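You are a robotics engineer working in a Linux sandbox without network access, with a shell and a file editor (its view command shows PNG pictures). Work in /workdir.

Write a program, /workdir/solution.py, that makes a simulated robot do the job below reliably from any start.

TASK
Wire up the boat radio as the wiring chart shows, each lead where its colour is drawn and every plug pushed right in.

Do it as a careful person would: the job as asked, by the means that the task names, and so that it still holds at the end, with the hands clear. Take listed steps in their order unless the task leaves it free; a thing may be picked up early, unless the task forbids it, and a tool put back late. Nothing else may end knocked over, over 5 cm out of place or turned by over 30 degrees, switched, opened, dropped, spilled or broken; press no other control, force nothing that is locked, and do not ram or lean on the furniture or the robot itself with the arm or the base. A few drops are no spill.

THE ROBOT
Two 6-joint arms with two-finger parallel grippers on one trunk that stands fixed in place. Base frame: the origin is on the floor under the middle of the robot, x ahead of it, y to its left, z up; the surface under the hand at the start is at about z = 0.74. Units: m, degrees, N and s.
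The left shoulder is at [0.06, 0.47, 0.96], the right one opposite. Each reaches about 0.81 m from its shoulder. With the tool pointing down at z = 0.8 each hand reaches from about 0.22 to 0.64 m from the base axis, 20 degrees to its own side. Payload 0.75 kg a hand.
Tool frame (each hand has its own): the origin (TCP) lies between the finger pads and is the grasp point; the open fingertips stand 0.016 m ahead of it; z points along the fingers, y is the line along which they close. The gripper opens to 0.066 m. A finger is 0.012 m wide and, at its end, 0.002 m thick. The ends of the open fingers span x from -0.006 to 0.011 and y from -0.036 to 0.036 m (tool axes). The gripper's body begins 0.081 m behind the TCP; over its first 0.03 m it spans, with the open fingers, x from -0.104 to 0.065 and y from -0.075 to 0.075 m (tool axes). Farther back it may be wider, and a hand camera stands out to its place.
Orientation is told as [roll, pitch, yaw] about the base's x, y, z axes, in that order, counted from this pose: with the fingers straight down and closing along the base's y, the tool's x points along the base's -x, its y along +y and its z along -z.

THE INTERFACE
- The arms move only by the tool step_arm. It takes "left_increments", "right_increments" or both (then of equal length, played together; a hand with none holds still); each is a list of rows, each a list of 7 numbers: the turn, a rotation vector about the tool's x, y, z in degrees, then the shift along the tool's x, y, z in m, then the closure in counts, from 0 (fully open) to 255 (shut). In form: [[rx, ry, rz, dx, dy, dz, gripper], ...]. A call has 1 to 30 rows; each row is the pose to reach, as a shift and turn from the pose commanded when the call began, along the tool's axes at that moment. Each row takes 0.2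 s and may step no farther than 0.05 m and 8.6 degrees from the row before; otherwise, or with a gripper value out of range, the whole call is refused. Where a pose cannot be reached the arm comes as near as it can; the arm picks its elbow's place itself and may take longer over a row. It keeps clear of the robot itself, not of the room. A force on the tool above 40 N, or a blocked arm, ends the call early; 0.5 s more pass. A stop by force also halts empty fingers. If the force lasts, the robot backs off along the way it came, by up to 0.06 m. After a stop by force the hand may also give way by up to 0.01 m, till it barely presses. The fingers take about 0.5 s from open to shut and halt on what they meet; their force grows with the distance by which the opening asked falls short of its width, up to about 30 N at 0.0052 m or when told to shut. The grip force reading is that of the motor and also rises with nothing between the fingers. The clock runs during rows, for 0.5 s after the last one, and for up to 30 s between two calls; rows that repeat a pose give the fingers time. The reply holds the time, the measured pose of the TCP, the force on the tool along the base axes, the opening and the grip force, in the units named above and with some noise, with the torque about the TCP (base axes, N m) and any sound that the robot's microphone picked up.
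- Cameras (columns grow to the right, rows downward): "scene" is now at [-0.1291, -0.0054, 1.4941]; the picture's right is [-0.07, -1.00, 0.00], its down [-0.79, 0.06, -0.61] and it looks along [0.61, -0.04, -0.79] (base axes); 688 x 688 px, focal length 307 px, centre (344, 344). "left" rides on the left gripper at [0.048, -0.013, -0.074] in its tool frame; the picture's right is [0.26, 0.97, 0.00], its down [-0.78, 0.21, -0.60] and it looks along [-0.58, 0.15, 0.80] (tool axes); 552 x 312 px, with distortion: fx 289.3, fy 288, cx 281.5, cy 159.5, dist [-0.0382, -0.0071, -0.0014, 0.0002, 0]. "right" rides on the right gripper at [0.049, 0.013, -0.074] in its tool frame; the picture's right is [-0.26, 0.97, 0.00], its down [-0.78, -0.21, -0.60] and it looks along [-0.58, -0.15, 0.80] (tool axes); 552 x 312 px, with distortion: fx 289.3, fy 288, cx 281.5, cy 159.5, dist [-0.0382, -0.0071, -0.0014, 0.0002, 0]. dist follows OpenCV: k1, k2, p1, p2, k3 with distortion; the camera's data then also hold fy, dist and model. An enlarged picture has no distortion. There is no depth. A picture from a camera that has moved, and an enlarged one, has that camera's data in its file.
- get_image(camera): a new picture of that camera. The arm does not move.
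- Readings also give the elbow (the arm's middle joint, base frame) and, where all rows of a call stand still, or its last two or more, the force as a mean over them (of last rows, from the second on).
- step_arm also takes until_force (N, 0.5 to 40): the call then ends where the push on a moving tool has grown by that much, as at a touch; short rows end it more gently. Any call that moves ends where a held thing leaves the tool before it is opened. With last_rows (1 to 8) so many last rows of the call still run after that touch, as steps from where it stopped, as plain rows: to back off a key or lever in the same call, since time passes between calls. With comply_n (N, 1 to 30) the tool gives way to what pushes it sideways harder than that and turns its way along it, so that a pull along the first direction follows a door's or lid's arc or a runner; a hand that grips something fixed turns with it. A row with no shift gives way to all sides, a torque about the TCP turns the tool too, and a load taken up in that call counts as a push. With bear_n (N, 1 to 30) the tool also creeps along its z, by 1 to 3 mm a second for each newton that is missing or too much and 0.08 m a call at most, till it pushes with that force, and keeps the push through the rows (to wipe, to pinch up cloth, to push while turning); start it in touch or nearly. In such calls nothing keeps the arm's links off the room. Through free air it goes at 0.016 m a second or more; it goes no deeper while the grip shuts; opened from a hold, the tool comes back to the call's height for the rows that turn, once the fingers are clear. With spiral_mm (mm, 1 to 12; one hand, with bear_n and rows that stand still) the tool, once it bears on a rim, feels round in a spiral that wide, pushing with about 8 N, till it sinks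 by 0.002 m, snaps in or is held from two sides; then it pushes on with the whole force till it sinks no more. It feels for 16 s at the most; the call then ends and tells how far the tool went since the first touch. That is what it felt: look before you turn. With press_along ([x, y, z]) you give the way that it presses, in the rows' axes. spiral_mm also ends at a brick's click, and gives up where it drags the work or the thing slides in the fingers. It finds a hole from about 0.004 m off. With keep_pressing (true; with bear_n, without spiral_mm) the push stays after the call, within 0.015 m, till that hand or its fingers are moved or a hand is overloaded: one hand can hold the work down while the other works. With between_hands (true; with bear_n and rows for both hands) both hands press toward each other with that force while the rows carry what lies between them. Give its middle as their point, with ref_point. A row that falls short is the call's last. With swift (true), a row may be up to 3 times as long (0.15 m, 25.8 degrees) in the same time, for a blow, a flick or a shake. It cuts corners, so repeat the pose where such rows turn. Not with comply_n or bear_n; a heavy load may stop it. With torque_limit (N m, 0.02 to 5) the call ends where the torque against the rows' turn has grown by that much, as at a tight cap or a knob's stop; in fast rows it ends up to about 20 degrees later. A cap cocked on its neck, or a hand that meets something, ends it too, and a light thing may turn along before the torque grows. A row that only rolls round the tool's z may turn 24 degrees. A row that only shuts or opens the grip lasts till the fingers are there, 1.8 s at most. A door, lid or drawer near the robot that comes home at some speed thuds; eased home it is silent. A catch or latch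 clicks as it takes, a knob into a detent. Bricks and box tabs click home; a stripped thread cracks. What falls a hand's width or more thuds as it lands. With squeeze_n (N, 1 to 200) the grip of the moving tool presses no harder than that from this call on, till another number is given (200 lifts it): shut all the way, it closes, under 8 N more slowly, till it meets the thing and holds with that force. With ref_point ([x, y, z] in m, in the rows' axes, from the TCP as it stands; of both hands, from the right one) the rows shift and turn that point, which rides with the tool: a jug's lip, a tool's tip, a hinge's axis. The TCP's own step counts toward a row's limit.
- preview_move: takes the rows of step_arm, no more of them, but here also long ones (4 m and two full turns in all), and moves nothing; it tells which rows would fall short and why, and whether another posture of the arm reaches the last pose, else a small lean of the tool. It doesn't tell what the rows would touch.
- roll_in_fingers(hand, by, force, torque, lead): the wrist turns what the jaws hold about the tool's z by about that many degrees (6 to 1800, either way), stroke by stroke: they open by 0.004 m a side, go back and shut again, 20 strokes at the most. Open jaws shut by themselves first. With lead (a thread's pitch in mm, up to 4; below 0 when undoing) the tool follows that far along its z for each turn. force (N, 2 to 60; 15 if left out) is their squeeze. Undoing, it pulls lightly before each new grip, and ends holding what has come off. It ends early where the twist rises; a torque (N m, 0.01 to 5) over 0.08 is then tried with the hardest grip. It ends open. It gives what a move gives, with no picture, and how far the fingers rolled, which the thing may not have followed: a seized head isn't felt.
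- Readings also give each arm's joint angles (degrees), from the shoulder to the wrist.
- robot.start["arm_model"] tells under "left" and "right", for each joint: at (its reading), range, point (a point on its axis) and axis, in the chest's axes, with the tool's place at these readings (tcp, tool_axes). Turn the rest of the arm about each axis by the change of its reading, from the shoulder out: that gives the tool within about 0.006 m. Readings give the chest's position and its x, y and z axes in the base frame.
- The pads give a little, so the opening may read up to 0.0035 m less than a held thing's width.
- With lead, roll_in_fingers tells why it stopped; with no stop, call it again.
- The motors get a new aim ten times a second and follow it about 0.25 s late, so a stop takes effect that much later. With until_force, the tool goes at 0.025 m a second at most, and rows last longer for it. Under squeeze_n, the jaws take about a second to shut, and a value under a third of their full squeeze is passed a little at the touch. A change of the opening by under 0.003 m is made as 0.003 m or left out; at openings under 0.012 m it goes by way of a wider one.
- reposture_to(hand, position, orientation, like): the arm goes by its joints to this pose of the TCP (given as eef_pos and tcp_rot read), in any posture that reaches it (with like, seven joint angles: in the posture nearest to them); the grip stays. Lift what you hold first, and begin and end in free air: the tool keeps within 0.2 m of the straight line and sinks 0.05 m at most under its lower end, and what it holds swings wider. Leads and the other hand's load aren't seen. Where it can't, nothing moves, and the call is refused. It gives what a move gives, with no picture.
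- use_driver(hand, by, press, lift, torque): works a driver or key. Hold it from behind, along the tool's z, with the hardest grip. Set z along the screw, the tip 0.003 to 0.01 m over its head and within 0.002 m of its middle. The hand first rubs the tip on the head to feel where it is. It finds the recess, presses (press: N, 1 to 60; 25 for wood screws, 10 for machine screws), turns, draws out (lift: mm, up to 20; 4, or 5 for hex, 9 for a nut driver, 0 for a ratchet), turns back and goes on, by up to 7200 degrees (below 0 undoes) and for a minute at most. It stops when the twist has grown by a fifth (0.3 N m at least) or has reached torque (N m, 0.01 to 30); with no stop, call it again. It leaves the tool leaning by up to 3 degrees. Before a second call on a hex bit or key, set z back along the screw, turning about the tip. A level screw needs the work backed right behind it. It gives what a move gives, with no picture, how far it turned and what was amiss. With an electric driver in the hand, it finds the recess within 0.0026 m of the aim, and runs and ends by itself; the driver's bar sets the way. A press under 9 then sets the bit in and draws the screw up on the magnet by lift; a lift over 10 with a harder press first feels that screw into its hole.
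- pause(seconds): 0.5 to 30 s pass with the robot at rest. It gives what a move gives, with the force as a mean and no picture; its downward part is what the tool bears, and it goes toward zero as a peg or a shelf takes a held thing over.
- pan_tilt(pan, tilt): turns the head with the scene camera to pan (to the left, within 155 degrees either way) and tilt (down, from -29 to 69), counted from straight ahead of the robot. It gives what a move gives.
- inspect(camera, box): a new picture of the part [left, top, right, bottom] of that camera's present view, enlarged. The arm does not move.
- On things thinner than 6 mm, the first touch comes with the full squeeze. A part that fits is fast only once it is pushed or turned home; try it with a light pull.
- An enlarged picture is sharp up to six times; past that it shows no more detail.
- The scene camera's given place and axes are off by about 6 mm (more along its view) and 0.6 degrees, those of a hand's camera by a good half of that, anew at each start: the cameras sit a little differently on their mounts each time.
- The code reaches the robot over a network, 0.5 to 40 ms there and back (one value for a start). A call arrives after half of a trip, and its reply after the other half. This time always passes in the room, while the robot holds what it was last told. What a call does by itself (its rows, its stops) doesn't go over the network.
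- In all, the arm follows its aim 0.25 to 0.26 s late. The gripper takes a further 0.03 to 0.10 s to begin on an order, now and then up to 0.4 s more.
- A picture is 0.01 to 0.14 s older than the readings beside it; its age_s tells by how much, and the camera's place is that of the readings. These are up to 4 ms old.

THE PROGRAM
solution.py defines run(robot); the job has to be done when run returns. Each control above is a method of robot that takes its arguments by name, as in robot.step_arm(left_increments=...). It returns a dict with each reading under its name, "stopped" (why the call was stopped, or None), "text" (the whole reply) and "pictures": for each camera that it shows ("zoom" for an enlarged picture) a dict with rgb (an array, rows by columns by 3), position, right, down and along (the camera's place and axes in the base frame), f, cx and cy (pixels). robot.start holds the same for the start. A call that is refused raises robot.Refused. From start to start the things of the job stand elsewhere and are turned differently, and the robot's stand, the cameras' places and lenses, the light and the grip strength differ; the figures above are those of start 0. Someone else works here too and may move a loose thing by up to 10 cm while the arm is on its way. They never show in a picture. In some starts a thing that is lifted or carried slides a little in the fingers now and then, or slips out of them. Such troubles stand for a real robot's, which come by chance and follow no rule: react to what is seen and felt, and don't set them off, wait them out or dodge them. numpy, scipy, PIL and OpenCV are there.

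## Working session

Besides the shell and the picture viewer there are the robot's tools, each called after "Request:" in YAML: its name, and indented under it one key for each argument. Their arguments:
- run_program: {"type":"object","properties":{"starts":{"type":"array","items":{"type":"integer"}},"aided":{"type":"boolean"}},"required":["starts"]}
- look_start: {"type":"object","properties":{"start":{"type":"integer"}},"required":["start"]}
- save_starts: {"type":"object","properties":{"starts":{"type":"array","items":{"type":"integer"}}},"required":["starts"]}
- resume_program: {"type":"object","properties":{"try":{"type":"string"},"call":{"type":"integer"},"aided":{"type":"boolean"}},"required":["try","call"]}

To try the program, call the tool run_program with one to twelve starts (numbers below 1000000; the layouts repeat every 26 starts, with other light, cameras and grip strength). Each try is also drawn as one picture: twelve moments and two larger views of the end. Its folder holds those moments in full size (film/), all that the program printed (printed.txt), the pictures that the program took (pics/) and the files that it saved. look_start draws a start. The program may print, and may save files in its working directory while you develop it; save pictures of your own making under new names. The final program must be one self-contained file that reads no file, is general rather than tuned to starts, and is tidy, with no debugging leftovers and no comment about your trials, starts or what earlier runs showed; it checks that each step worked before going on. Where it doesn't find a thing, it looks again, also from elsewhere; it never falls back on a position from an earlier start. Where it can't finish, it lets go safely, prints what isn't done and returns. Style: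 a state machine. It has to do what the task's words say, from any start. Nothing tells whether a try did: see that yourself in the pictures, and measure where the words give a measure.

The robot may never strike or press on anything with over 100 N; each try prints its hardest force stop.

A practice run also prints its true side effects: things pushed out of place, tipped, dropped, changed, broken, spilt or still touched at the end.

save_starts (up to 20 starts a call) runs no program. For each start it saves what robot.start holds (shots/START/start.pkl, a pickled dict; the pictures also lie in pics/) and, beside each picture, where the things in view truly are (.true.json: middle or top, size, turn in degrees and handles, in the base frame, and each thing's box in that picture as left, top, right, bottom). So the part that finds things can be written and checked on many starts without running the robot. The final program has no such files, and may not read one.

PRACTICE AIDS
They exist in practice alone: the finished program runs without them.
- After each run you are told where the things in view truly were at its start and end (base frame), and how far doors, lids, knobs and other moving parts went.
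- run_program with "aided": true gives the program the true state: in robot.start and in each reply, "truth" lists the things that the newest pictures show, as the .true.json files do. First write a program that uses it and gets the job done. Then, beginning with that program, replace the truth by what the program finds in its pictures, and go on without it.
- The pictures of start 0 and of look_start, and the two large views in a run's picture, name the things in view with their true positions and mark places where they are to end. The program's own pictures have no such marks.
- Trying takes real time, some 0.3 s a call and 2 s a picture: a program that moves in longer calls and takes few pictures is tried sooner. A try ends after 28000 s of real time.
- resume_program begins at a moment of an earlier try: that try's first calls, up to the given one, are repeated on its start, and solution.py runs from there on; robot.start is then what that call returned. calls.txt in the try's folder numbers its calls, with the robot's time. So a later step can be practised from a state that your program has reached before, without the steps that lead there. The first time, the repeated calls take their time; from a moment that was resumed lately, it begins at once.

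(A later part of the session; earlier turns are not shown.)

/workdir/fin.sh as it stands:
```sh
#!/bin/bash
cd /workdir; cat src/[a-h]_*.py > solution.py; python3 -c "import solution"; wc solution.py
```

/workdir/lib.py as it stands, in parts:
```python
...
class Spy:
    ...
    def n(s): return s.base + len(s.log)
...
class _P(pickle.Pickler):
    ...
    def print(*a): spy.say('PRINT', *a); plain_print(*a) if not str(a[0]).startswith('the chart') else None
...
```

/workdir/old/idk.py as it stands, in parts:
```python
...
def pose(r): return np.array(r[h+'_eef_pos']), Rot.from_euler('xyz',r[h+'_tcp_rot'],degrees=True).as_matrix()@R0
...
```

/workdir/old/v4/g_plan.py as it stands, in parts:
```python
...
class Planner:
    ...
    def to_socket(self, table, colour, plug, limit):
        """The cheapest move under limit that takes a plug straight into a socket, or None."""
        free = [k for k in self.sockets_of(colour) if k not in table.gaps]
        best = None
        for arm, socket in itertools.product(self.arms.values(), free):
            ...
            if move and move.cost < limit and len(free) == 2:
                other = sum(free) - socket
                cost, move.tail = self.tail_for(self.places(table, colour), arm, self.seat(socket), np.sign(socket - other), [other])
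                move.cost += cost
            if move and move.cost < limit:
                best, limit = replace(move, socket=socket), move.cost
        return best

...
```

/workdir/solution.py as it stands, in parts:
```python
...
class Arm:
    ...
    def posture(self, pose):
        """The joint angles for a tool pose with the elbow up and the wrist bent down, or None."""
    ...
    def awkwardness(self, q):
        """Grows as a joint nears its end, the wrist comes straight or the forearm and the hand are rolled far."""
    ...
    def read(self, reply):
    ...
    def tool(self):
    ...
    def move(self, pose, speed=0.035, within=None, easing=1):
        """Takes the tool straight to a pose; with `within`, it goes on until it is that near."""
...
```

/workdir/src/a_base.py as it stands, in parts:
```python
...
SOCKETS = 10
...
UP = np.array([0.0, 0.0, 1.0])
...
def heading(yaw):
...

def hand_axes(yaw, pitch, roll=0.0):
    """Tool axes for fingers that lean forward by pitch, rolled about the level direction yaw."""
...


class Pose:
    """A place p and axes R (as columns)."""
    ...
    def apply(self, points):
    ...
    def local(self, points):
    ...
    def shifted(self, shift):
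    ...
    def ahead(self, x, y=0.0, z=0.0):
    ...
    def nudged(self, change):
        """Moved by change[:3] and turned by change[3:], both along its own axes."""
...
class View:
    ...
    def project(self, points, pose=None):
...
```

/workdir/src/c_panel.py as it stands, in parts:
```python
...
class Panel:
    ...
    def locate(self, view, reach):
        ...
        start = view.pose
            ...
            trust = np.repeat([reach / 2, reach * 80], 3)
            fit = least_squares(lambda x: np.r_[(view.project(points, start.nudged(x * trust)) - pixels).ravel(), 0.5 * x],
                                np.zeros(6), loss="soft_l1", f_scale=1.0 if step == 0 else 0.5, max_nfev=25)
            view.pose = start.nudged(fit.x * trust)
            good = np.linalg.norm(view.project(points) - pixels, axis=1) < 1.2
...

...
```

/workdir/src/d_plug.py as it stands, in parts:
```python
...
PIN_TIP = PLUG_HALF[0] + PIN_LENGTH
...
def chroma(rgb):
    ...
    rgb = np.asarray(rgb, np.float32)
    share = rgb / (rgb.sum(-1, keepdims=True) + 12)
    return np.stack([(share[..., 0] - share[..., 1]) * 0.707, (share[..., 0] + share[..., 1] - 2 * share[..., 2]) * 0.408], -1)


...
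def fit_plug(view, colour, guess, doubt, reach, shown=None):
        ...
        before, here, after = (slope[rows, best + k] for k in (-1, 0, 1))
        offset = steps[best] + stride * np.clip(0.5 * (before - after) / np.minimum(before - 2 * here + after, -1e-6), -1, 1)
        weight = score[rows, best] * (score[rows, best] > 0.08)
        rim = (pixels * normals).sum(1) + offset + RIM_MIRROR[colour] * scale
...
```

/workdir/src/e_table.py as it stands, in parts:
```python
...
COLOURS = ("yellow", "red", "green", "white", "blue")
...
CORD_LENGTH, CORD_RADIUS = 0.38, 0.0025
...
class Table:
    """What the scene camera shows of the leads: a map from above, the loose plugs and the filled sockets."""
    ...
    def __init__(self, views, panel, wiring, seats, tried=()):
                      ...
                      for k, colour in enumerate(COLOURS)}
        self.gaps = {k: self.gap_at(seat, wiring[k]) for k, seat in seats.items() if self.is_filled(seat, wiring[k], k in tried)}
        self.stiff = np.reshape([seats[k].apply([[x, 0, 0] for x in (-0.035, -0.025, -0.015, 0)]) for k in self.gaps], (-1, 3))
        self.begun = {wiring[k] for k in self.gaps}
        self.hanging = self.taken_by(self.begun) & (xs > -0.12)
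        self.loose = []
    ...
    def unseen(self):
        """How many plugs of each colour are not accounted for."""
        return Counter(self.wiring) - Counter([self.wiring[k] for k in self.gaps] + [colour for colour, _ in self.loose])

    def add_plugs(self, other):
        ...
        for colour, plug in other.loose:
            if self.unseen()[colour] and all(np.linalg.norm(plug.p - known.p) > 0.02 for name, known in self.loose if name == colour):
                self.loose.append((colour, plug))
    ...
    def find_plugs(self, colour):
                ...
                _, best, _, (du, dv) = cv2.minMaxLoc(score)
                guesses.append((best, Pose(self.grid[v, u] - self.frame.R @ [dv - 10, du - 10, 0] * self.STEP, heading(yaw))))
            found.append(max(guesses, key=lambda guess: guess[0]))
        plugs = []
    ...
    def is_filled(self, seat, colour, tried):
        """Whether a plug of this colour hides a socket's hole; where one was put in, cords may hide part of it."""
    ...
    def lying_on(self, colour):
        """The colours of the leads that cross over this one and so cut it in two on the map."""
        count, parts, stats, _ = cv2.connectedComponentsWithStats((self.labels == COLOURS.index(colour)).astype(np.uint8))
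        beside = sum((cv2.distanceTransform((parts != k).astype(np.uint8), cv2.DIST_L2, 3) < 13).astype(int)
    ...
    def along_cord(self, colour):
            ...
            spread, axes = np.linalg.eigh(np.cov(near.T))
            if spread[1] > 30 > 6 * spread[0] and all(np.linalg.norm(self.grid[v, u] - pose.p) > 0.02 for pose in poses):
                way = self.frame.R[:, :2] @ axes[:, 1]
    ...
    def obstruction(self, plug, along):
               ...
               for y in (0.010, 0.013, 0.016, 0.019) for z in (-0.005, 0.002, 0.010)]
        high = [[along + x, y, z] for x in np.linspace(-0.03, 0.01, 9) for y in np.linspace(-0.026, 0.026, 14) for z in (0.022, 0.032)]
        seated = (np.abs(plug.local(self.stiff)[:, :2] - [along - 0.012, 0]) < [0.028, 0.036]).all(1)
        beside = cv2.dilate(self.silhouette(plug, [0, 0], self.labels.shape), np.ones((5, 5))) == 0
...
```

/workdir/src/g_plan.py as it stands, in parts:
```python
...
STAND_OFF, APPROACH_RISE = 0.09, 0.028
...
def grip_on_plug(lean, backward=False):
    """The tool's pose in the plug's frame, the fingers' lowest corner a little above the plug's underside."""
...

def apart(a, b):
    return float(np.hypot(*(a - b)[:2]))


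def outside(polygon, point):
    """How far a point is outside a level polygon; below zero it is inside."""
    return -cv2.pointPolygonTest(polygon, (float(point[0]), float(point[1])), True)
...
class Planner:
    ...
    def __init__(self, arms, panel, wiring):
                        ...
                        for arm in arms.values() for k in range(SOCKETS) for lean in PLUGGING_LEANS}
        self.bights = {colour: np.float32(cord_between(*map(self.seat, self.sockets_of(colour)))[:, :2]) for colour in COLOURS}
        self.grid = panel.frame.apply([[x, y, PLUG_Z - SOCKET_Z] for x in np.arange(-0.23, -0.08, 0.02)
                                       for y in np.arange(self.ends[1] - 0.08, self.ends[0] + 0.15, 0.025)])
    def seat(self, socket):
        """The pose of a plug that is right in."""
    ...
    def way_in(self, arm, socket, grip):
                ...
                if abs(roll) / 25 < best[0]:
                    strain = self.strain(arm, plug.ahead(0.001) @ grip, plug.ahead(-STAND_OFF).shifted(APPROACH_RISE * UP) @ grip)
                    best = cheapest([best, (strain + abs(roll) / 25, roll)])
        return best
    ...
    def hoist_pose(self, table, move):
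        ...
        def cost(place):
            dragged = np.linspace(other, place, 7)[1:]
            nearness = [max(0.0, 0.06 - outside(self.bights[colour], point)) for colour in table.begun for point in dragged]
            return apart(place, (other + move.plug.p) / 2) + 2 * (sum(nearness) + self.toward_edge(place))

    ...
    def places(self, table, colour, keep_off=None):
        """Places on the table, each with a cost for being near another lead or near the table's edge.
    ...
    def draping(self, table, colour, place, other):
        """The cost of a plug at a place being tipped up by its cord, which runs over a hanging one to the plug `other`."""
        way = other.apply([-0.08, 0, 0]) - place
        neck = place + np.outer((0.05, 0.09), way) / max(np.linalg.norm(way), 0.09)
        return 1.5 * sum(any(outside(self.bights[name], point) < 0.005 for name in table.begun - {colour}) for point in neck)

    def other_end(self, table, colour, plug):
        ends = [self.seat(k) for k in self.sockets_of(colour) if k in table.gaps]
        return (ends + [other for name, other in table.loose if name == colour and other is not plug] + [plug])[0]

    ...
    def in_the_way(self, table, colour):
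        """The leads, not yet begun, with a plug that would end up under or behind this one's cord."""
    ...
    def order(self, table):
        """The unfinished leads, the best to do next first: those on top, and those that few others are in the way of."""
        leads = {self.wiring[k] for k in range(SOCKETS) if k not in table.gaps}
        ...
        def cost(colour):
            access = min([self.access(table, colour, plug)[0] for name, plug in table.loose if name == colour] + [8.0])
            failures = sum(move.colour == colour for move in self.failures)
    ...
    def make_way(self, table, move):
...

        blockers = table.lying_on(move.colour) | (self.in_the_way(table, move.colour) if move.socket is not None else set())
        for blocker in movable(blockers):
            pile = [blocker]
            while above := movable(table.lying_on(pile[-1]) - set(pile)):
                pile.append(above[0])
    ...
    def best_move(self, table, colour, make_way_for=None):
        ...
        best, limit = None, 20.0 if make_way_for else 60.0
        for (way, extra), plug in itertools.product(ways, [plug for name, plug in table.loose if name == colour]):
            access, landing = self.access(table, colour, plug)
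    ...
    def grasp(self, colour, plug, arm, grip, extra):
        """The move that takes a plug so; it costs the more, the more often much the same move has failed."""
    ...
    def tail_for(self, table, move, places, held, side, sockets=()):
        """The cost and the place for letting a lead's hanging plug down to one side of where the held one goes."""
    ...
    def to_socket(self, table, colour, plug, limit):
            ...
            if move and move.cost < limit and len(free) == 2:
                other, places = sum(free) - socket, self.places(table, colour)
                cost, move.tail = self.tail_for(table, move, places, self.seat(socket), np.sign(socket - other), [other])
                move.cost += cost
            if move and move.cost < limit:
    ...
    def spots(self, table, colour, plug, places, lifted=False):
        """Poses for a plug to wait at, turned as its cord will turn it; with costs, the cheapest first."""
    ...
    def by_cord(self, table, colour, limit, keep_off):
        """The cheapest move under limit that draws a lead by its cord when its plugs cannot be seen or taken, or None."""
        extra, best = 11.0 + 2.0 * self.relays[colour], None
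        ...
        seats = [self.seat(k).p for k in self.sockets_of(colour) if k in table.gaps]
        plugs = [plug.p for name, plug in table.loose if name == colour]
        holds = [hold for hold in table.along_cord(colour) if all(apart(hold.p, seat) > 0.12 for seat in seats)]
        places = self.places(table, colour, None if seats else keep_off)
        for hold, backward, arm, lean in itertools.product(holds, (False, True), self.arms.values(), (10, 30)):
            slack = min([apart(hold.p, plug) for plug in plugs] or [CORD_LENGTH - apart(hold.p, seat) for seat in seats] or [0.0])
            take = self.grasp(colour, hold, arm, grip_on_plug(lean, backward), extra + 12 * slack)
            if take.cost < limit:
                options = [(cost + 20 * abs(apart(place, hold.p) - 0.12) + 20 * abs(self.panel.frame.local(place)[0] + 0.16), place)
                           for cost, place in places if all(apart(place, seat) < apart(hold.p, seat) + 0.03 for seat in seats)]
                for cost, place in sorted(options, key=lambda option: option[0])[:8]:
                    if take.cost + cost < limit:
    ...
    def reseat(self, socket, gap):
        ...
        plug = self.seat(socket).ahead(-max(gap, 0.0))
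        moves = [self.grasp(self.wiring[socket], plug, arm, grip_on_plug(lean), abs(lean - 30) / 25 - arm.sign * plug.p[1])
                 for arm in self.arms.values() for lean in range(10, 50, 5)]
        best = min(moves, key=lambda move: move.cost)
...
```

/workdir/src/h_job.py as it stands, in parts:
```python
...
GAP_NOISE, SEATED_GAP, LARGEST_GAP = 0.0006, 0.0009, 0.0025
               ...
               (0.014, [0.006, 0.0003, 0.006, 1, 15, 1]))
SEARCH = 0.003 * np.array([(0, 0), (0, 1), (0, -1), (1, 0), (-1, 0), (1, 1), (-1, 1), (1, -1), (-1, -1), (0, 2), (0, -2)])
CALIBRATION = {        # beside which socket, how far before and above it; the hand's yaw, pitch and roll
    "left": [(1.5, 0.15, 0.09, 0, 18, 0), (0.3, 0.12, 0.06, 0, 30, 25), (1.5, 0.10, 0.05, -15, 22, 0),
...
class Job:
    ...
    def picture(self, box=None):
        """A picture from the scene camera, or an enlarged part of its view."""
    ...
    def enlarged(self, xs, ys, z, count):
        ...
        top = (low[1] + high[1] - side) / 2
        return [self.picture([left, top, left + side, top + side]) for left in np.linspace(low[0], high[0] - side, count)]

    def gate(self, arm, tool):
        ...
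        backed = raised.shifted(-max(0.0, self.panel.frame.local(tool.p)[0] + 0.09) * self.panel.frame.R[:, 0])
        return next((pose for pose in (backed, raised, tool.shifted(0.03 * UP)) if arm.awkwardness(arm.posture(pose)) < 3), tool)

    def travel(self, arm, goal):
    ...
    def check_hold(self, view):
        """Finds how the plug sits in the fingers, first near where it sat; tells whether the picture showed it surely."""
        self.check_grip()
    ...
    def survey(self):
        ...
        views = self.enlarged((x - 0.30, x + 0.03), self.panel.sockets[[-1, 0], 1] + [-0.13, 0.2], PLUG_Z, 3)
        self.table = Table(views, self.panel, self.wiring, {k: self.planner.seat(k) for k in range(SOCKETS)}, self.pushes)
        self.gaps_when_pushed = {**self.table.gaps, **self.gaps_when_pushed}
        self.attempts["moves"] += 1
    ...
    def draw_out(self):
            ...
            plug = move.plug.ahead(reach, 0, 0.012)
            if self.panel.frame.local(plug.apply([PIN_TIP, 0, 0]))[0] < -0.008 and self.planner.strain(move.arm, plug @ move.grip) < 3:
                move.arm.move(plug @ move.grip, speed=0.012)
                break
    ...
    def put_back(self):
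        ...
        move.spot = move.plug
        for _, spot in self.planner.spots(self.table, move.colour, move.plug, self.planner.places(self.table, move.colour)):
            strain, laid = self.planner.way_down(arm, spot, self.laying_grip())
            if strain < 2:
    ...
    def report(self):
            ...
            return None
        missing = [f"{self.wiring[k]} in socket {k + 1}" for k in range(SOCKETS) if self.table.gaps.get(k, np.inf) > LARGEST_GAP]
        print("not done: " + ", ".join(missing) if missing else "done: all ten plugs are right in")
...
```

```bash
cd /workdir && cat > edit.py <<'E'
def edit(path, *pairs):
    s = open('/workdir/src/' + path).read()
    for a, b in pairs:
        assert s.count(a) == 1, (path, s.count(a), a)
        s = s.replace(a, b)
    open('/workdir/src/' + path, 'w').write(s)
E
python3 - <<'E'
from edit import edit
edit('c_panel.py', ('''            fit = least_squares(lambda x: np.r_[(view.project(points, start.nudged(x * trust)) - pixels).ravel(), 0.5 * x],
                                np.zeros(6), loss="soft_l1", f_scale=1.0 if step == 0 else 0.5, max_nfev=25)
''','''
            def misfit(x):
                return np.r_[(view.project(points, start.nudged(x * trust)) - pixels).ravel(), 0.5 * x]

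            fit = least_squares(misfit, np.zeros(6), loss="soft_l1", f_scale=1.0 if step == 0 else 0.5, max_nfev=25)
'''))
edit('d_plug.py', ('''    share = rgb / (rgb.sum(-1, keepdims=True) + 12)
    return np.stack([(share[..., 0] - share[..., 1]) * 0.707, (share[..., 0] + share[..., 1] - 2 * share[..., 2]) * 0.408], -1)
''','''    red, green, blue = np.moveaxis(rgb / (rgb.sum(-1, keepdims=True) + 12), -1, 0)
    return np.stack([(red - green) * 0.707, (red + green - 2 * blue) * 0.408], -1)
'''), ('''        offset = steps[best] + stride * np.clip(0.5 * (before - after) / np.minimum(before - 2 * here + after, -1e-6), -1, 1)
''','''        between = 0.5 * (before - after) / np.minimum(before - 2 * here + after, -1e-6)
        offset = steps[best] + stride * np.clip(between, -1, 1)
'''))
edit('e_table.py', ('''for k, seat in seats.items() if self.is_filled(seat, wiring[k], k in tried)}
        self.stiff = np.reshape([seats[k].apply([[x, 0, 0] for x in (-0.035, -0.025, -0.015, 0)]) for k in self.gaps], (-1, 3))
''','''for k, seat in seats.items()
                     if self.is_filled(seat, wiring[k], k in tried)}
        self.stiff = np.reshape([seats[k].ahead(x).p for k in self.gaps for x in (-0.035, -0.025, -0.015, 0)], (-1, 3))
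'''), ('''        return Counter(self.wiring) - Counter([self.wiring[k] for k in self.gaps] + [colour for colour, _ in self.loose])
''','''        seen = [self.wiring[k] for k in self.gaps] + [colour for colour, _ in self.loose]
        return Counter(self.wiring) - Counter(seen)

    def plugs_of(self, colour):
        """The loose plugs of one colour."""
        return [plug for name, plug in self.loose if name == colour]
'''), ('''all(np.linalg.norm(plug.p - known.p) > 0.02 for name, known in self.loose if name == colour)''','''all(apart(plug.p, known.p) > 0.02 for known in self.plugs_of(colour))'''),
('''                guesses.append((best, Pose(self.grid[v, u] - self.frame.R @ [dv - 10, du - 10, 0] * self.STEP, heading(yaw))))
''','''                place = self.grid[v, u] - self.frame.R @ [dv - 10, du - 10, 0] * self.STEP
                guesses.append((best, Pose(place, heading(yaw))))
'''), ('''WithStats((self.labels == COLOURS.index(colour)).astype(np.uint8))''','''WithStats(np.uint8(self.labels == COLOURS.index(colour)))'''),
('''all(np.linalg.norm(self.grid[v, u] - pose.p) > 0.02 for pose in poses)''','''all(apart(self.grid[v, u], pose.p) > 0.02 for pose in poses)'''),
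('''for y in np.linspace(-0.026, 0.026, 14) for z in (0.022, 0.032)]''','''for y in np.linspace(-0.026, 0.026, 14)
                for z in (0.022, 0.032)]'''))
edit('a_base.py', ('''def hand_axes(''','''def apart(a, b):
    """The level distance between two points."""
    return float(np.hypot(*(a - b)[:2]))


def hand_axes('''))
edit('g_plan.py', ('''def apart(a, b):
    return float(np.hypot(*(a - b)[:2]))


''',''), ('''[:, :2]) for colour in COLOURS}''','''[:, :2])
                       for colour in COLOURS}'''),
('''                    strain = self.strain(arm, plug.ahead(0.001) @ grip, plug.ahead(-STAND_OFF).shifted(APPROACH_RISE * UP) @ grip)
''','''                    approach = plug.ahead(-STAND_OFF).shifted(APPROACH_RISE * UP)
                    strain = self.strain(arm, plug.ahead(0.001) @ grip, approach @ grip)
'''), ('''            nearness = [max(0.0, 0.06 - outside(self.bights[colour], point)) for colour in table.begun for point in dragged]
''','''            nearness = [max(0.0, 0.06 - outside(self.bights[name], point)) for name in table.begun for point in dragged]
'''), ('''The cost of a plug at a place being tipped up by its cord, which runs over a hanging one to the plug `other`.''','''The cost of a plug at a place being tipped up as its cord runs over a hanging one to the plug `other`.'''),
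('''        return 1.5 * sum(any(outside(self.bights[name], point) < 0.005 for name in table.begun - {colour}) for point in neck)
''','''        hanging = [self.bights[name] for name in table.begun - {colour}]
        return 1.5 * sum(any(outside(bight, point) < 0.005 for bight in hanging) for point in neck)
'''), ('''the best to do next first: those on top, and those that few others are in the way of.''','''the best to do next first: those on top and with few others in their way.'''),
('''        blockers = table.lying_on(move.colour) | (self.in_the_way(table, move.colour) if move.socket is not None else set())
''','''        blockers = table.lying_on(move.colour)
        if move.socket is not None:
            blockers |= self.in_the_way(table, move.colour)
'''), ('''                other, places = sum(free) - socket, self.places(table, colour)
                cost, move.tail = self.tail_for(table, move, places, self.seat(socket), np.sign(socket - other), [other])
''','''                other = sum(free) - socket
                cost, move.tail = self.tail_for(table, move, self.places(table, colour), self.seat(socket),
                                                np.sign(socket - other), [other])
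'''), ('''The cheapest move under limit that draws a lead by its cord when its plugs cannot be seen or taken, or None.''','''The cheapest move under limit that draws a lead by its cord, for plugs out of sight or reach; or None.'''),
('''        plugs = [plug.p for name, plug in table.loose if name == colour]
''',''),
('''            slack = min([apart(hold.p, plug) for plug in plugs] or [CORD_LENGTH - apart(hold.p, seat) for seat in seats] or [0.0])
''','''            slack = min([apart(hold.p, plug.p) for plug in table.plugs_of(colour)]
                        or [CORD_LENGTH - apart(hold.p, seat) for seat in seats] or [0.0])
'''), ('''                options = [(cost + 20 * abs(apart(place, hold.p) - 0.12) + 20 * abs(self.panel.frame.local(place)[0] + 0.16), place)
                           for cost, place in places if all(apart(place, seat) < apart(hold.p, seat) + 0.03 for seat in seats)]
''','''                options = [(cost + 20 * abs(apart(place, hold.p) - 0.12), place) for cost, place in places
                           if all(apart(place, seat) < apart(hold.p, seat) + 0.03 for seat in seats)]
'''), ('''        places = self.places(table, colour, None if seats else keep_off)
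''','''        places = [(cost + 20 * abs(self.panel.frame.local(place)[0] + 0.16), place)
                  for cost, place in self.places(table, colour, None if seats else keep_off)]
'''), ('''        moves = [self.grasp(self.wiring[socket], plug, arm, grip_on_plug(lean), abs(lean - 30) / 25 - arm.sign * plug.p[1])
''','''        colour = self.wiring[socket]
        moves = [self.grasp(colour, plug, arm, grip_on_plug(lean), abs(lean - 30) / 25 - arm.sign * plug.p[1])
'''), ('''[other for name, other in table.loose if name == colour and other is not plug]''','''[other for other in table.plugs_of(colour) if other is not plug]'''),
('''[0] for name, plug in table.loose if name == colour] + [8.0])''','''[0] for plug in table.plugs_of(colour)] + [8.0])'''),
('''itertools.product(ways, [plug for name, plug in table.loose if name == colour])''','''itertools.product(ways, table.plugs_of(colour))'''))
edit('h_job.py', ('''(1, 0), (-1, 0), (1, 1), (-1, 1), (1, -1), (-1, -1), (0, 2), (0, -2)])''','''(1, 0), (-1, 0), (1, 1), (-1, 1), (1, -1), (-1, -1),
                           (0, 2), (0, -2)])'''),
('''        return [self.picture([left, top, left + side, top + side]) for left in np.linspace(low[0], high[0] - side, count)]
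''','''        lefts = np.linspace(low[0], high[0] - side, count)
        return [self.picture([left, top, left + side, top + side]) for left in lefts]
'''), ('''        return next((pose for pose in (backed, raised, tool.shifted(0.03 * UP)) if arm.awkwardness(arm.posture(pose)) < 3), tool)
''','''        gates = (backed, raised, tool.shifted(0.03 * UP))
        return next((pose for pose in gates if arm.awkwardness(arm.posture(pose)) < 3), tool)
'''), ('''tells whether the picture showed it surely.''','''tells whether the picture shows it.'''),
('''        self.table = Table(views, self.panel, self.wiring, {k: self.planner.seat(k) for k in range(SOCKETS)}, self.pushes)
''','''        seats = {k: self.planner.seat(k) for k in range(SOCKETS)}
        self.table = Table(views, self.panel, self.wiring, seats, self.pushes)
'''), ('''            if self.panel.frame.local(plug.apply([PIN_TIP, 0, 0]))[0] < -0.008 and self.planner.strain(move.arm, plug @ move.grip) < 3:
''','''            has_room = self.panel.frame.local(plug.apply([PIN_TIP, 0, 0]))[0] < -0.008
            if has_room and self.planner.strain(move.arm, plug @ move.grip) < 3:
'''), ('''        for _, spot in self.planner.spots(self.table, move.colour, move.plug, self.planner.places(self.table, move.colour)):
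''','''        places = self.planner.places(self.table, move.colour)
        for _, spot in self.planner.spots(self.table, move.colour, move.plug, places):
'''), ('''for k in range(SOCKETS) if self.table.gaps.get(k, np.inf) > LARGEST_GAP]''','''for k in range(SOCKETS)
                   if self.table.gaps.get(k, np.inf) > LARGEST_GAP]'''))
E
./fin.sh; grep -cE '^.{121,}$' solution.py; cat > unused.py <<'E'
import ast,re,collections
s=open('solution.py').read(); t=ast.parse(s)
names=[n.name for n in ast.walk(t) if isinstance(n,(ast.FunctionDef,ast.ClassDef))]+[x.id for n in t.body if isinstance(n,ast.Assign) for y in n.targets for x in ast.walk(y) if isinstance(x,ast.Name)]+[a.asname or a.name for n in t.body if isinstance(n,(ast.Import,ast.ImportFrom)) for a in n.names]
names+=[n.attr for n in ast.walk(t) if isinstance(n,ast.Attribute) and isinstance(n.ctx,ast.Store)]
print('unused:',sorted({n for n in names if len(re.findall(r'\b'+n+r'\b',s))<2}))
E
python3 unused.py; ./mk.sh; timeout 500 python3 t28.py 033_start274 033_start85
```

```text
 1855 11510 96401 solution.py
0
unused: ['__matmul__']
```

Request:
run_program:
  starts: [220,1001,2002,3007,4010,5011,6011,7012,8011,9012,10011,11012]

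```text
start 220: the program ran to its end; ended at 822 s after 514 calls; force stops 0; side effects: none; picture: runs/034_start220/film.png
truly, at the start (base frame, m): yellow radio lead middle [0.306, 0.0, 0.744]; yellow radio plug middle [0.423, 0.021, 0.748], turned -104.0 degrees; yellow radio plug middle [0.404, -0.07, 0.748], turned -102.0 degrees; red radio lead middle [0.295, 0.046, 0.744]; red radio plug middle [0.356, 0.15, 0.748], turned -51.0 degrees; red radio plug middle [0.408, 0.077, 0.748], turned -53.0 degrees; green radio lead middle [0.288, 0.312, 0.743]; green radio plug middle [0.403, 0.347, 0.748], turned -97.0 degrees; green radio plug middle [0.391, 0.251, 0.748], turned -97.0 degrees; white radio lead middle [0.292, -0.275, 0.744]; white radio plug middle [0.393, -0.211, 0.748], turned -83.0 degrees; white radio plug middle [0.408, -0.306, 0.748], turned -81.0 degrees; blue radio lead middle [0.344, -0.186, 0.743]; blue radio plug middle [0.448, -0.126, 0.748], turned -83.0 degrees; blue radio plug middle [0.459, -0.221, 0.748], turned -84.0 degrees
truly, at the end (base frame, m): yellow radio lead middle [0.398, 0.241, 0.763]; yellow radio plug middle [0.505, 0.19, 0.78], turned 90.0 degrees; yellow radio plug middle [0.505, 0.295, 0.78], turned 90.0 degrees; red radio lead middle [0.397, 0.075, 0.764]; red radio plug middle [0.505, 0.028, 0.78], turned 90.0 degrees; red radio plug middle [0.505, 0.12, 0.78], turned 90.0 degrees; green radio lead middle [0.406, -0.125, 0.76]; green radio plug middle [0.505, -0.024, 0.78], turned -90.0 degrees; green radio plug middle [0.505, -0.225, 0.78], turned -90.0 degrees; white radio lead middle [0.416, -0.196, 0.764]; white radio plug middle [0.505, -0.325, 0.78], turned -90.0 degrees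; white radio plug middle [0.505, -0.076, 0.78], turned 90.0 degrees; blue radio lead middle [0.43, -0.274, 0.762]; blue radio plug middle [0.505, -0.128, 0.78], turned -90.0 degrees; blue radio plug middle [0.505, -0.42, 0.78], turned -90.0 degrees
done: all ten plugs are right in

start 1001: the program ran to its end; ended at 951 s after 601 calls; force stops 0; side effects: none; picture: runs/034_start1001/film.png
truly, at the start (base frame, m): yellow radio lead middle [0.321, -0.044, 0.744]; yellow radio plug middle [0.422, 0.021, 0.748], turned -81.0 degrees; yellow radio plug middle [0.437, -0.074, 0.748], turned -81.0 degrees; red radio lead middle [0.361, 0.111, 0.743]; red radio plug middle [0.467, 0.167, 0.748], turned -86.0 degrees; red radio plug middle [0.474, 0.071, 0.748], turned -86.0 degrees; green radio lead middle [0.297, 0.249, 0.743]; green radio plug middle [0.365, 0.348, 0.748], turned -58.0 degrees; green radio plug middle [0.416, 0.266, 0.748], turned -58.0 degrees; white radio lead middle [0.282, -0.4, 0.743]; white radio plug middle [0.352, -0.302, 0.748], turned -59.0 degrees; white radio plug middle [0.401, -0.384, 0.748], turned -59.0 degrees; blue radio lead middle [0.343, -0.121, 0.744]; blue radio plug middle [0.462, -0.128, 0.748], turned -117.0 degrees; blue radio plug middle [0.419, -0.213, 0.748], turned -117.0 degrees
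truly, at the end (base frame, m): yellow radio lead middle [0.397, 0.244, 0.763]; yellow radio plug middle [0.505, 0.19, 0.78], turned 90.0 degrees; yellow radio plug middle [0.505, 0.295, 0.78], turned 90.0 degrees; red radio lead middle [0.397, 0.074, 0.76]; red radio plug middle [0.505, 0.12, 0.78], turned -90.0 degrees; red radio plug middle [0.505, 0.028, 0.78], turned -90.0 degrees; green radio lead middle [0.406, -0.124, 0.76]; green radio plug middle [0.505, -0.024, 0.78], turned -67.0 degrees; green radio plug middle [0.505, -0.225, 0.78], turned -90.0 degrees; white radio lead middle [0.415, -0.206, 0.777]; white radio plug middle [0.505, -0.325, 0.78], turned 90.0 degrees; white radio plug middle [0.505, -0.076, 0.78], turned -90.0 degrees; blue radio lead middle [0.428, -0.274, 0.765]; blue radio plug middle [0.505, -0.128, 0.78], turned -90.0 degrees; blue radio plug middle [0.505, -0.42, 0.78], turned -90.0 degrees
done: all ten plugs are right in

start 2002: the program ran to its end; ended at 945 s after 572 calls; force stops 0; side effects: none; picture: runs/034_start2002/film.png
truly, at the start (base frame, m): yellow radio lead middle [0.356, -0.187, 0.751]; yellow radio plug middle [0.45, -0.119, 0.748], turned -76.0 degrees; yellow radio plug middle [0.473, -0.212, 0.748], turned -76.0 degrees; red radio lead middle [0.321, 0.059, 0.743]; red radio plug middle [0.44, 0.043, 0.748], turned -122.0 degrees; red radio plug middle [0.39, -0.039, 0.748], turned -122.0 degrees; green radio lead middle [0.363, 0.349, 0.743]; green radio plug middle [0.481, 0.373, 0.748], turned -102.0 degrees; green radio plug middle [0.461, 0.279, 0.748], turned -102.0 degrees; white radio lead middle [0.365, -0.393, 0.743]; white radio plug middle [0.485, -0.392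, 0.748], turned -113.0 degrees; white radio plug middle [0.448, -0.48, 0.748], turned -113.0 degrees; blue radio lead middle [0.261, -0.165, 0.743]; blue radio plug middle [0.375, -0.128, 0.748], turned -96.0 degrees; blue radio plug middle [0.365, -0.224, 0.748], turned -96.0 degrees
truly, at the end (base frame, m): yellow radio lead middle [0.407, 0.233, 0.785]; yellow radio plug middle [0.505, 0.295, 0.78], turned 86.0 degrees; yellow radio plug middle [0.505, 0.19, 0.78], turned 74.0 degrees; red radio lead middle [0.402, 0.076, 0.776]; red radio plug middle [0.505, 0.028, 0.78], turned -90.0 degrees; red radio plug middle [0.505, 0.12, 0.78], turned 82.0 degrees; green radio lead middle [0.406, -0.124, 0.758]; green radio plug middle [0.505, -0.024, 0.78], turned -90.0 degrees; green radio plug middle [0.505, -0.225, 0.78], turned -90.0 degrees; white radio lead middle [0.414, -0.2, 0.763]; white radio plug middle [0.505, -0.076, 0.78], turned -90.0 degrees; white radio plug middle [0.505, -0.325, 0.78], turned -90.0 degrees; blue radio lead middle [0.429, -0.274, 0.763]; blue radio plug middle [0.505, -0.128, 0.78], turned -90.0 degrees; blue radio plug middle [0.505, -0.42, 0.78], turned -90.0 degrees
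take: the yellow plug is not where it was
done: all ten plugs are right in

start 3007: the program ran to its end; ended at 991 s after 625 calls; force stops 0; side effects: none; picture: runs/034_start3007/film.png
truly, at the start (base frame, m): yellow radio lead middle [0.294, -0.045, 0.744]; yellow radio plug middle [0.41, -0.014, 0.748], turned -98.0 degrees; yellow radio plug middle [0.395, -0.109, 0.748], turned -98.0 degrees; red radio lead middle [0.365, 0.107, 0.743]; red radio plug middle [0.477, 0.149, 0.748], turned -93.0 degrees; red radio plug middle [0.472, 0.053, 0.748], turned -93.0 degrees; green radio lead middle [0.296, 0.239, 0.743]; green radio plug middle [0.4, 0.297, 0.748], turned -85.0 degrees; green radio plug middle [0.41, 0.202, 0.748], turned -84.0 degrees; white radio lead middle [0.277, -0.356, 0.743]; white radio plug middle [0.395, -0.334, 0.748], turned -103.0 degrees; white radio plug middle [0.373, -0.428, 0.748], turned -103.0 degrees; blue radio lead middle [0.349, -0.091, 0.743]; blue radio plug middle [0.468, -0.077, 0.748], turned -107.0 degrees; blue radio plug middle [0.44, -0.169, 0.748], turned -107.0 degrees
truly, at the end (base frame, m): yellow radio lead middle [0.402, 0.247, 0.776]; yellow radio plug middle [0.505, 0.19, 0.78], turned -90.0 degrees; yellow radio plug middle [0.505, 0.295, 0.78], turned 72.0 degrees; red radio lead middle [0.402, 0.077, 0.776]; red radio plug middle [0.505, 0.028, 0.78], turned -90.0 degrees; red radio plug middle [0.505, 0.12, 0.78], turned 89.0 degrees; green radio lead middle [0.406, -0.125, 0.763]; green radio plug middle [0.505, -0.225, 0.78], turned 90.0 degrees; green radio plug middle [0.505, -0.024, 0.78], turned 90.0 degrees; white radio lead middle [0.415, -0.205,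 0.777]; white radio plug middle [0.505, -0.325, 0.78], turned 90.0 degrees; white radio plug middle [0.505, -0.076, 0.78], turned -90.0 degrees; blue radio lead middle [0.429, -0.274, 0.763]; blue radio plug middle [0.505, -0.128, 0.78], turned -90.0 degrees; blue radio plug middle [0.505, -0.42, 0.78], turned -90.0 degrees
take: the red plug sits badly in the fingers
done: all ten plugs are right in

start 4010: the program ran to its end; ended at 900 s after 566 calls; force stops 0; side effects: none; picture: runs/034_start4010/film.png
truly, at the start (base frame, m): yellow radio lead middle [0.344, -0.065, 0.743]; yellow radio plug middle [0.458, -0.027, 0.748], turned -96.0 degrees; yellow radio plug middle [0.449, -0.123, 0.748], turned -96.0 degrees; red radio lead middle [0.329, 0.071, 0.743]; red radio plug middle [0.443, 0.106, 0.748], turned -96.0 degrees; red radio plug middle [0.432, 0.011, 0.748], turned -96.0 degrees; green radio lead middle [0.363, 0.238, 0.743]; green radio plug middle [0.48, 0.263, 0.748], turned -102.0 degrees; green radio plug middle [0.46, 0.169, 0.748], turned -102.0 degrees; white radio lead middle [0.27, -0.274, 0.743]; white radio plug middle [0.373, -0.213, 0.748], turned -83.0 degrees; white radio plug middle [0.385, -0.308, 0.748], turned -83.0 degrees; blue radio lead middle [0.244, -0.161, 0.743]; blue radio plug middle [0.31, -0.062, 0.748], turned -57.0 degrees; blue radio plug middle [0.362, -0.142, 0.748], turned -57.0 degrees
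truly, at the end (base frame, m): yellow radio lead middle [0.398, 0.245, 0.771]; yellow radio plug middle [0.505, 0.19, 0.78], turned -90.0 degrees; yellow radio plug middle [0.505, 0.295, 0.78], turned 90.0 degrees; red radio lead middle [0.397, 0.072, 0.76]; red radio plug middle [0.505, 0.12, 0.78], turned -90.0 degrees; red radio plug middle [0.505, 0.028, 0.78], turned -90.0 degrees; green radio lead middle [0.44, -0.135, 0.783]; green radio plug middle [0.505, -0.225, 0.78], turned 90.0 degrees; green radio plug middle [0.505, -0.024, 0.78], turned -86.0 degrees; white radio lead middle [0.416, -0.2, 0.759]; white radio plug middle [0.505, -0.076, 0.78], turned -90.0 degrees; white radio plug middle [0.505, -0.325, 0.78], turned -90.0 degrees; blue radio lead middle [0.43, -0.273, 0.763]; blue radio plug middle [0.505, -0.128, 0.78], turned -90.0 degrees; blue radio plug middle [0.505, -0.42, 0.78], turned -90.0 degrees
done: all ten plugs are right in

start 5011: the program ran to its end; ended at 999 s after 609 calls; force stops 0; side effects: none; picture: runs/034_start5011/film.png
truly, at the start (base frame, m): yellow radio lead middle [0.349, 0.108, 0.751]; yellow radio plug middle [0.468, 0.105, 0.748], turned -117.0 degrees; yellow radio plug middle [0.424, 0.02, 0.748], turned -117.0 degrees; red radio lead middle [0.255, 0.116, 0.744]; red radio plug middle [0.373, 0.14, 0.748], turned -101.0 degrees; red radio plug middle [0.352, 0.047, 0.748], turned -101.0 degrees; green radio lead middle [0.259, 0.139, 0.743]; green radio plug middle [0.357, 0.199, 0.748], turned -84.0 degrees; green radio plug middle [0.378, 0.104, 0.748], turned -84.0 degrees; white radio lead middle [0.304, -0.287, 0.743]; white radio plug middle [0.402, -0.219, 0.748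], turned -79.0 degrees; white radio plug middle [0.421, -0.313, 0.748], turned -79.0 degrees; blue radio lead middle [0.255, -0.102, 0.743]; blue radio plug middle [0.372, -0.076, 0.748], turned -101.0 degrees; blue radio plug middle [0.353, -0.17, 0.748], turned -101.0 degrees
truly, at the end (base frame, m): yellow radio lead middle [0.402, 0.247, 0.772]; yellow radio plug middle [0.505, 0.295, 0.78], turned -90.0 degrees; yellow radio plug middle [0.505, 0.19, 0.78], turned 90.0 degrees; red radio lead middle [0.397, 0.073, 0.76]; red radio plug middle [0.505, 0.12, 0.78], turned -90.0 degrees; red radio plug middle [0.505, 0.028, 0.78], turned -90.0 degrees; green radio lead middle [0.405, -0.131, 0.773]; green radio plug middle [0.505, -0.225, 0.78], turned 90.0 degrees; green radio plug middle [0.505, -0.024, 0.78], turned -90.0 degrees; white radio lead middle [0.416, -0.2, 0.759]; white radio plug middle [0.505, -0.076, 0.78], turned -90.0 degrees; white radio plug middle [0.505, -0.325, 0.78], turned -90.0 degrees; blue radio lead middle [0.43, -0.276, 0.779]; blue radio plug middle [0.505, -0.42, 0.78], turned 90.0 degrees; blue radio plug middle [0.505, -0.128, 0.78], turned -90.0 degrees
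done: all ten plugs are right in

start 6011: the program ran to its end; ended at 956 s after 584 calls; force stops 0; side effects: none; picture: runs/034_start6011/film.png
truly, at the start (base frame, m): yellow radio lead middle [0.314, 0.057, 0.743]; yellow radio plug middle [0.417, 0.117, 0.748], turned -84.0 degrees; yellow radio plug middle [0.43, 0.022, 0.748], turned -83.0 degrees; red radio lead middle [0.254, 0.143, 0.744]; red radio plug middle [0.375, 0.158, 0.748], turned -106.0 degrees; red radio plug middle [0.343, 0.066, 0.748], turned -105.0 degrees; green radio lead middle [0.345, 0.351, 0.743]; green radio plug middle [0.465, 0.348, 0.748], turned -116.0 degrees; green radio plug middle [0.423, 0.261, 0.748], turned -115.0 degrees; white radio lead middle [0.277, -0.418, 0.743]; white radio plug middle [0.338, -0.315, 0.748], turned -54.0 degrees; white radio plug middle [0.395, -0.393, 0.748], turned -54.0 degrees; blue radio lead middle [0.357, -0.327, 0.743]; blue radio plug middle [0.418, -0.224, 0.748], turned -54.0 degrees; blue radio plug middle [0.474, -0.302, 0.748], turned -54.0 degrees
truly, at the end (base frame, m): yellow radio lead middle [0.398, 0.241, 0.76]; yellow radio plug middle [0.505, 0.295, 0.78], turned -90.0 degrees; yellow radio plug middle [0.505, 0.19, 0.78], turned -90.0 degrees; red radio lead middle [0.397, 0.074, 0.76]; red radio plug middle [0.505, 0.12, 0.78], turned -90.0 degrees; red radio plug middle [0.505, 0.028, 0.78], turned -90.0 degrees; green radio lead middle [0.406, -0.131, 0.77]; green radio plug middle [0.505, -0.225, 0.78], turned 90.0 degrees; green radio plug middle [0.505, -0.024, 0.78], turned -90.0 degrees; white radio lead middle [0.416, -0.206, 0.778]; white radio plug middle [0.505, -0.325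, 0.78], turned 90.0 degrees; white radio plug middle [0.505, -0.076, 0.78], turned -90.0 degrees; blue radio lead middle [0.43, -0.276, 0.77]; blue radio plug middle [0.505, -0.42, 0.78], turned 90.0 degrees; blue radio plug middle [0.505, -0.128, 0.78], turned -90.0 degrees
done: all ten plugs are right in

start 7012: the program ran to its end; ended at 1080 s after 655 calls; force stops 0; side effects: none; picture: runs/034_start7012/film.png
truly, at the start (base frame, m): yellow radio lead middle [0.364, 0.065, 0.745]; yellow radio plug middle [0.462, 0.109, 0.748], turned -95.0 degrees; yellow radio plug middle [0.484, 0.011, 0.748], turned -97.0 degrees; red radio lead middle [0.348, 0.056, 0.745]; red radio plug middle [0.476, 0.061, 0.748], turned -107.0 degrees; red radio plug middle [0.426, -0.023, 0.748], turned -108.0 degrees; green radio lead middle [0.331, 0.161, 0.746]; green radio plug middle [0.409, 0.253, 0.748], turned -63.0 degrees; green radio plug middle [0.449, 0.166, 0.748], turned -66.0 degrees; white radio lead middle [0.305, -0.249, 0.743]; white radio plug middle [0.422, -0.222, 0.748], turned -100.0 degrees; white radio plug middle [0.404, -0.316, 0.748], turned -100.0 degrees; blue radio lead middle [0.268, -0.122, 0.743]; blue radio plug middle [0.363, -0.049, 0.748], turned -76.0 degrees; blue radio plug middle [0.386, -0.142, 0.748], turned -76.0 degrees
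truly, at the end (base frame, m): yellow radio lead middle [0.398, 0.245, 0.77]; yellow radio plug middle [0.505, 0.19, 0.78], turned -90.0 degrees; yellow radio plug middle [0.505, 0.295, 0.78], turned 90.0 degrees; red radio lead middle [0.397, 0.08, 0.77]; red radio plug middle [0.505, 0.028, 0.78], turned -90.0 degrees; red radio plug middle [0.505, 0.12, 0.78], turned 90.0 degrees; green radio lead middle [0.406, -0.129, 0.767]; green radio plug middle [0.505, -0.024, 0.78], turned 90.0 degrees; green radio plug middle [0.505, -0.225, 0.78], turned -90.0 degrees; white radio lead middle [0.416, -0.2, 0.759]; white radio plug middle [0.505, -0.076, 0.78], turned -90.0 degrees; white radio plug middle [0.505, -0.325, 0.78], turned -90.0 degrees; blue radio lead middle [0.43, -0.276, 0.781]; blue radio plug middle [0.505, -0.42, 0.78], turned 90.0 degrees; blue radio plug middle [0.505, -0.128, 0.78], turned -90.0 degrees
take: the green plug sits badly in the fingers
done: all ten plugs are right in

start 8011: the program ran to its end; ended at 1112 s after 691 calls; force stops 0; side effects: none; picture: runs/034_start8011/film.png
truly, at the start (base frame, m): yellow radio lead middle [0.353, -0.145, 0.743]; yellow radio plug middle [0.47, -0.118, 0.748], turned -100.0 degrees; yellow radio plug middle [0.452, -0.213, 0.748], turned -101.0 degrees; red radio lead middle [0.285, 0.147, 0.743]; red radio plug middle [0.397, 0.189, 0.748], turned -92.0 degrees; red radio plug middle [0.392, 0.093, 0.748], turned -93.0 degrees; green radio lead middle [0.273, 0.188, 0.744]; green radio plug middle [0.382, 0.236, 0.748], turned -89.0 degrees; green radio plug middle [0.384, 0.14, 0.748], turned -91.0 degrees; white radio lead middle [0.346, -0.371, 0.743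]; white radio plug middle [0.465, -0.385, 0.748], turned -120.0 degrees; white radio plug middle [0.417, -0.468, 0.748], turned -120.0 degrees; blue radio lead middle [0.286, -0.209, 0.744]; blue radio plug middle [0.394, -0.157, 0.748], turned -87.0 degrees; blue radio plug middle [0.396, -0.254, 0.748], turned -87.0 degrees
truly, at the end (base frame, m): yellow radio lead middle [0.402, 0.247, 0.776]; yellow radio plug middle [0.505, 0.19, 0.78], turned -90.0 degrees; yellow radio plug middle [0.505, 0.295, 0.78], turned 83.0 degrees; red radio lead middle [0.402, 0.077, 0.777]; red radio plug middle [0.505, 0.12, 0.78], turned 90.0 degrees; red radio plug middle [0.505, 0.028, 0.78], turned 75.0 degrees; green radio lead middle [0.407, -0.129, 0.765]; green radio plug middle [0.505, -0.024, 0.78], turned 90.0 degrees; green radio plug middle [0.505, -0.225, 0.78], turned -90.0 degrees; white radio lead middle [0.415, -0.2, 0.761]; white radio plug middle [0.505, -0.076, 0.78], turned -90.0 degrees; white radio plug middle [0.505, -0.325, 0.78], turned -90.0 degrees; blue radio lead middle [0.428, -0.274, 0.766]; blue radio plug middle [0.505, -0.128, 0.78], turned -90.0 degrees; blue radio plug middle [0.505, -0.42, 0.78], turned -90.0 degrees
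done: all ten plugs are right in

start 9012: the program ran to its end; ended at 922 s after 572 calls; force stops 0; side effects: none; picture: runs/034_start9012/film.png
truly, at the start (base frame, m): yellow radio lead middle [0.321, -0.013, 0.743]; yellow radio plug middle [0.441, -0.021, 0.748], turned -118.0 degrees; yellow radio plug middle [0.397, -0.106, 0.748], turned -117.0 degrees; red radio lead middle [0.3, 0.134, 0.743]; red radio plug middle [0.418, 0.155, 0.748], turned -103.0 degrees; red radio plug middle [0.396, 0.062, 0.748], turned -103.0 degrees; green radio lead middle [0.378, 0.388, 0.743]; green radio plug middle [0.495, 0.358, 0.748], turned -128.0 degrees; green radio plug middle [0.435, 0.283, 0.748], turned -128.0 degrees; white radio lead middle [0.273, -0.428, 0.743]; white radio plug middle [0.343, -0.331, 0.748], turned -60.0 degrees; white radio plug middle [0.392, -0.414, 0.748], turned -60.0 degrees; blue radio lead middle [0.291, -0.223, 0.743]; blue radio plug middle [0.4, -0.174, 0.748], turned -89.0 degrees; blue radio plug middle [0.401, -0.27, 0.748], turned -89.0 degrees
truly, at the end (base frame, m): yellow radio lead middle [0.398, 0.245, 0.771]; yellow radio plug middle [0.505, 0.19, 0.78], turned -90.0 degrees; yellow radio plug middle [0.505, 0.295, 0.78], turned 90.0 degrees; red radio lead middle [0.398, 0.075, 0.771]; red radio plug middle [0.505, 0.028, 0.78], turned -90.0 degrees; red radio plug middle [0.505, 0.12, 0.78], turned 90.0 degrees; green radio lead middle [0.406, -0.129, 0.767]; green radio plug middle [0.505, -0.024, 0.78], turned 90.0 degrees; green radio plug middle [0.505, -0.225, 0.78], turned -90.0 degrees; white radio lead middle [0.414, -0.2, 0.763]; white radio plug middle [0.505, -0.076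, 0.78], turned -90.0 degrees; white radio plug middle [0.505, -0.325, 0.78], turned -90.0 degrees; blue radio lead middle [0.429, -0.274, 0.762]; blue radio plug middle [0.505, -0.128, 0.78], turned -90.0 degrees; blue radio plug middle [0.505, -0.42, 0.78], turned -90.0 degrees
done: all ten plugs are right in

start 10011: the program ran to its end; ended at 930 s after 582 calls; force stops 0; side effects: none; picture: runs/034_start10011/film.png
truly, at the start (base frame, m): yellow radio lead middle [0.3, -0.035, 0.744]; yellow radio plug middle [0.418, -0.021, 0.748], turned -107.0 degrees; yellow radio plug middle [0.391, -0.113, 0.748], turned -106.0 degrees; red radio lead middle [0.284, 0.052, 0.743]; red radio plug middle [0.402, 0.032, 0.748], turned -123.0 degrees; red radio plug middle [0.35, -0.048, 0.748], turned -123.0 degrees; green radio lead middle [0.352, 0.154, 0.743]; green radio plug middle [0.435, 0.241, 0.748], turned -67.0 degrees; green radio plug middle [0.472, 0.152, 0.748], turned -67.0 degrees; white radio lead middle [0.247, -0.364, 0.743]; white radio plug middle [0.356, -0.314, 0.748], turned -89.0 degrees; white radio plug middle [0.358, -0.41, 0.748], turned -89.0 degrees; blue radio lead middle [0.331, -0.152, 0.743]; blue radio plug middle [0.453, -0.164, 0.748], turned -121.0 degrees; blue radio plug middle [0.403, -0.246, 0.748], turned -121.0 degrees; wiring chart middle [0.755, 0.054, 0.948], turned -84.0 degrees
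truly, at the end (base frame, m): yellow radio lead middle [0.398, 0.248, 0.77]; yellow radio plug middle [0.505, 0.19, 0.78], turned -90.0 degrees; yellow radio plug middle [0.505, 0.295, 0.78], turned 90.0 degrees; red radio lead middle [0.402, 0.076, 0.776]; red radio plug middle [0.505, 0.028, 0.78], turned -90.0 degrees; red radio plug middle [0.505, 0.12, 0.78], turned 52.0 degrees; green radio lead middle [0.406, -0.125, 0.759]; green radio plug middle [0.505, -0.024, 0.78], turned -90.0 degrees; green radio plug middle [0.505, -0.225, 0.78], turned -90.0 degrees; white radio lead middle [0.414, -0.201, 0.766]; white radio plug middle [0.505, -0.076, 0.78], turned -90.0 degrees; white radio plug middle [0.505, -0.325, 0.78], turned -90.0 degrees; blue radio lead middle [0.43, -0.276, 0.768]; blue radio plug middle [0.505, -0.42, 0.78], turned 90.0 degrees; blue radio plug middle [0.505, -0.128, 0.78], turned -90.0 degrees
done: all ten plugs are right in

start 11012: the program ran to its end; ended at 983 s after 609 calls; force stops 0; side effects: none; picture: runs/034_start11012/film.png
truly, at the start (base frame, m): yellow radio lead middle [0.296, -0.067, 0.743]; yellow radio plug middle [0.383, 0.015, 0.748], turned -70.0 degrees; yellow radio plug middle [0.416, -0.075, 0.748], turned -70.0 degrees; red radio lead middle [0.341, -0.001, 0.744]; red radio plug middle [0.435, 0.072, 0.748], turned -75.0 degrees; red radio plug middle [0.459, -0.021, 0.748], turned -75.0 degrees; green radio lead middle [0.372, 0.332, 0.743]; green radio plug middle [0.492, 0.331, 0.748], turned -114.0 degrees; green radio plug middle [0.452, 0.243, 0.748], turned -114.0 degrees; white radio lead middle [0.396, -0.487, 0.743]; white radio plug middle [0.476, -0.398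, 0.748], turned -65.0 degrees; white radio plug middle [0.516, -0.485, 0.748], turned -65.0 degrees; blue radio lead middle [0.297, -0.209, 0.743]; blue radio plug middle [0.384, -0.126, 0.748], turned -70.0 degrees; blue radio plug middle [0.417, -0.216, 0.748], turned -70.0 degrees
truly, at the end (base frame, m): yellow radio lead middle [0.398, 0.243, 0.76]; yellow radio plug middle [0.505, 0.295, 0.78], turned -90.0 degrees; yellow radio plug middle [0.505, 0.19, 0.78], turned -90.0 degrees; red radio lead middle [0.397, 0.076, 0.76]; red radio plug middle [0.505, 0.12, 0.78], turned -90.0 degrees; red radio plug middle [0.505, 0.028, 0.78], turned -90.0 degrees; green radio lead middle [0.406, -0.125, 0.762]; green radio plug middle [0.505, -0.225, 0.78], turned 90.0 degrees; green radio plug middle [0.505, -0.024, 0.78], turned 90.0 degrees; white radio lead middle [0.418, -0.206, 0.771]; white radio plug middle [0.505, -0.325, 0.78], turned 90.0 degrees; white radio plug middle [0.505, -0.076, 0.78], turned -90.0 degrees; blue radio lead middle [0.43, -0.274, 0.762]; blue radio plug middle [0.505, -0.128, 0.78], turned -90.0 degrees; blue radio plug middle [0.505, -0.42, 0.78], turned -90.0 degrees
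done: all ten plugs are right in
```

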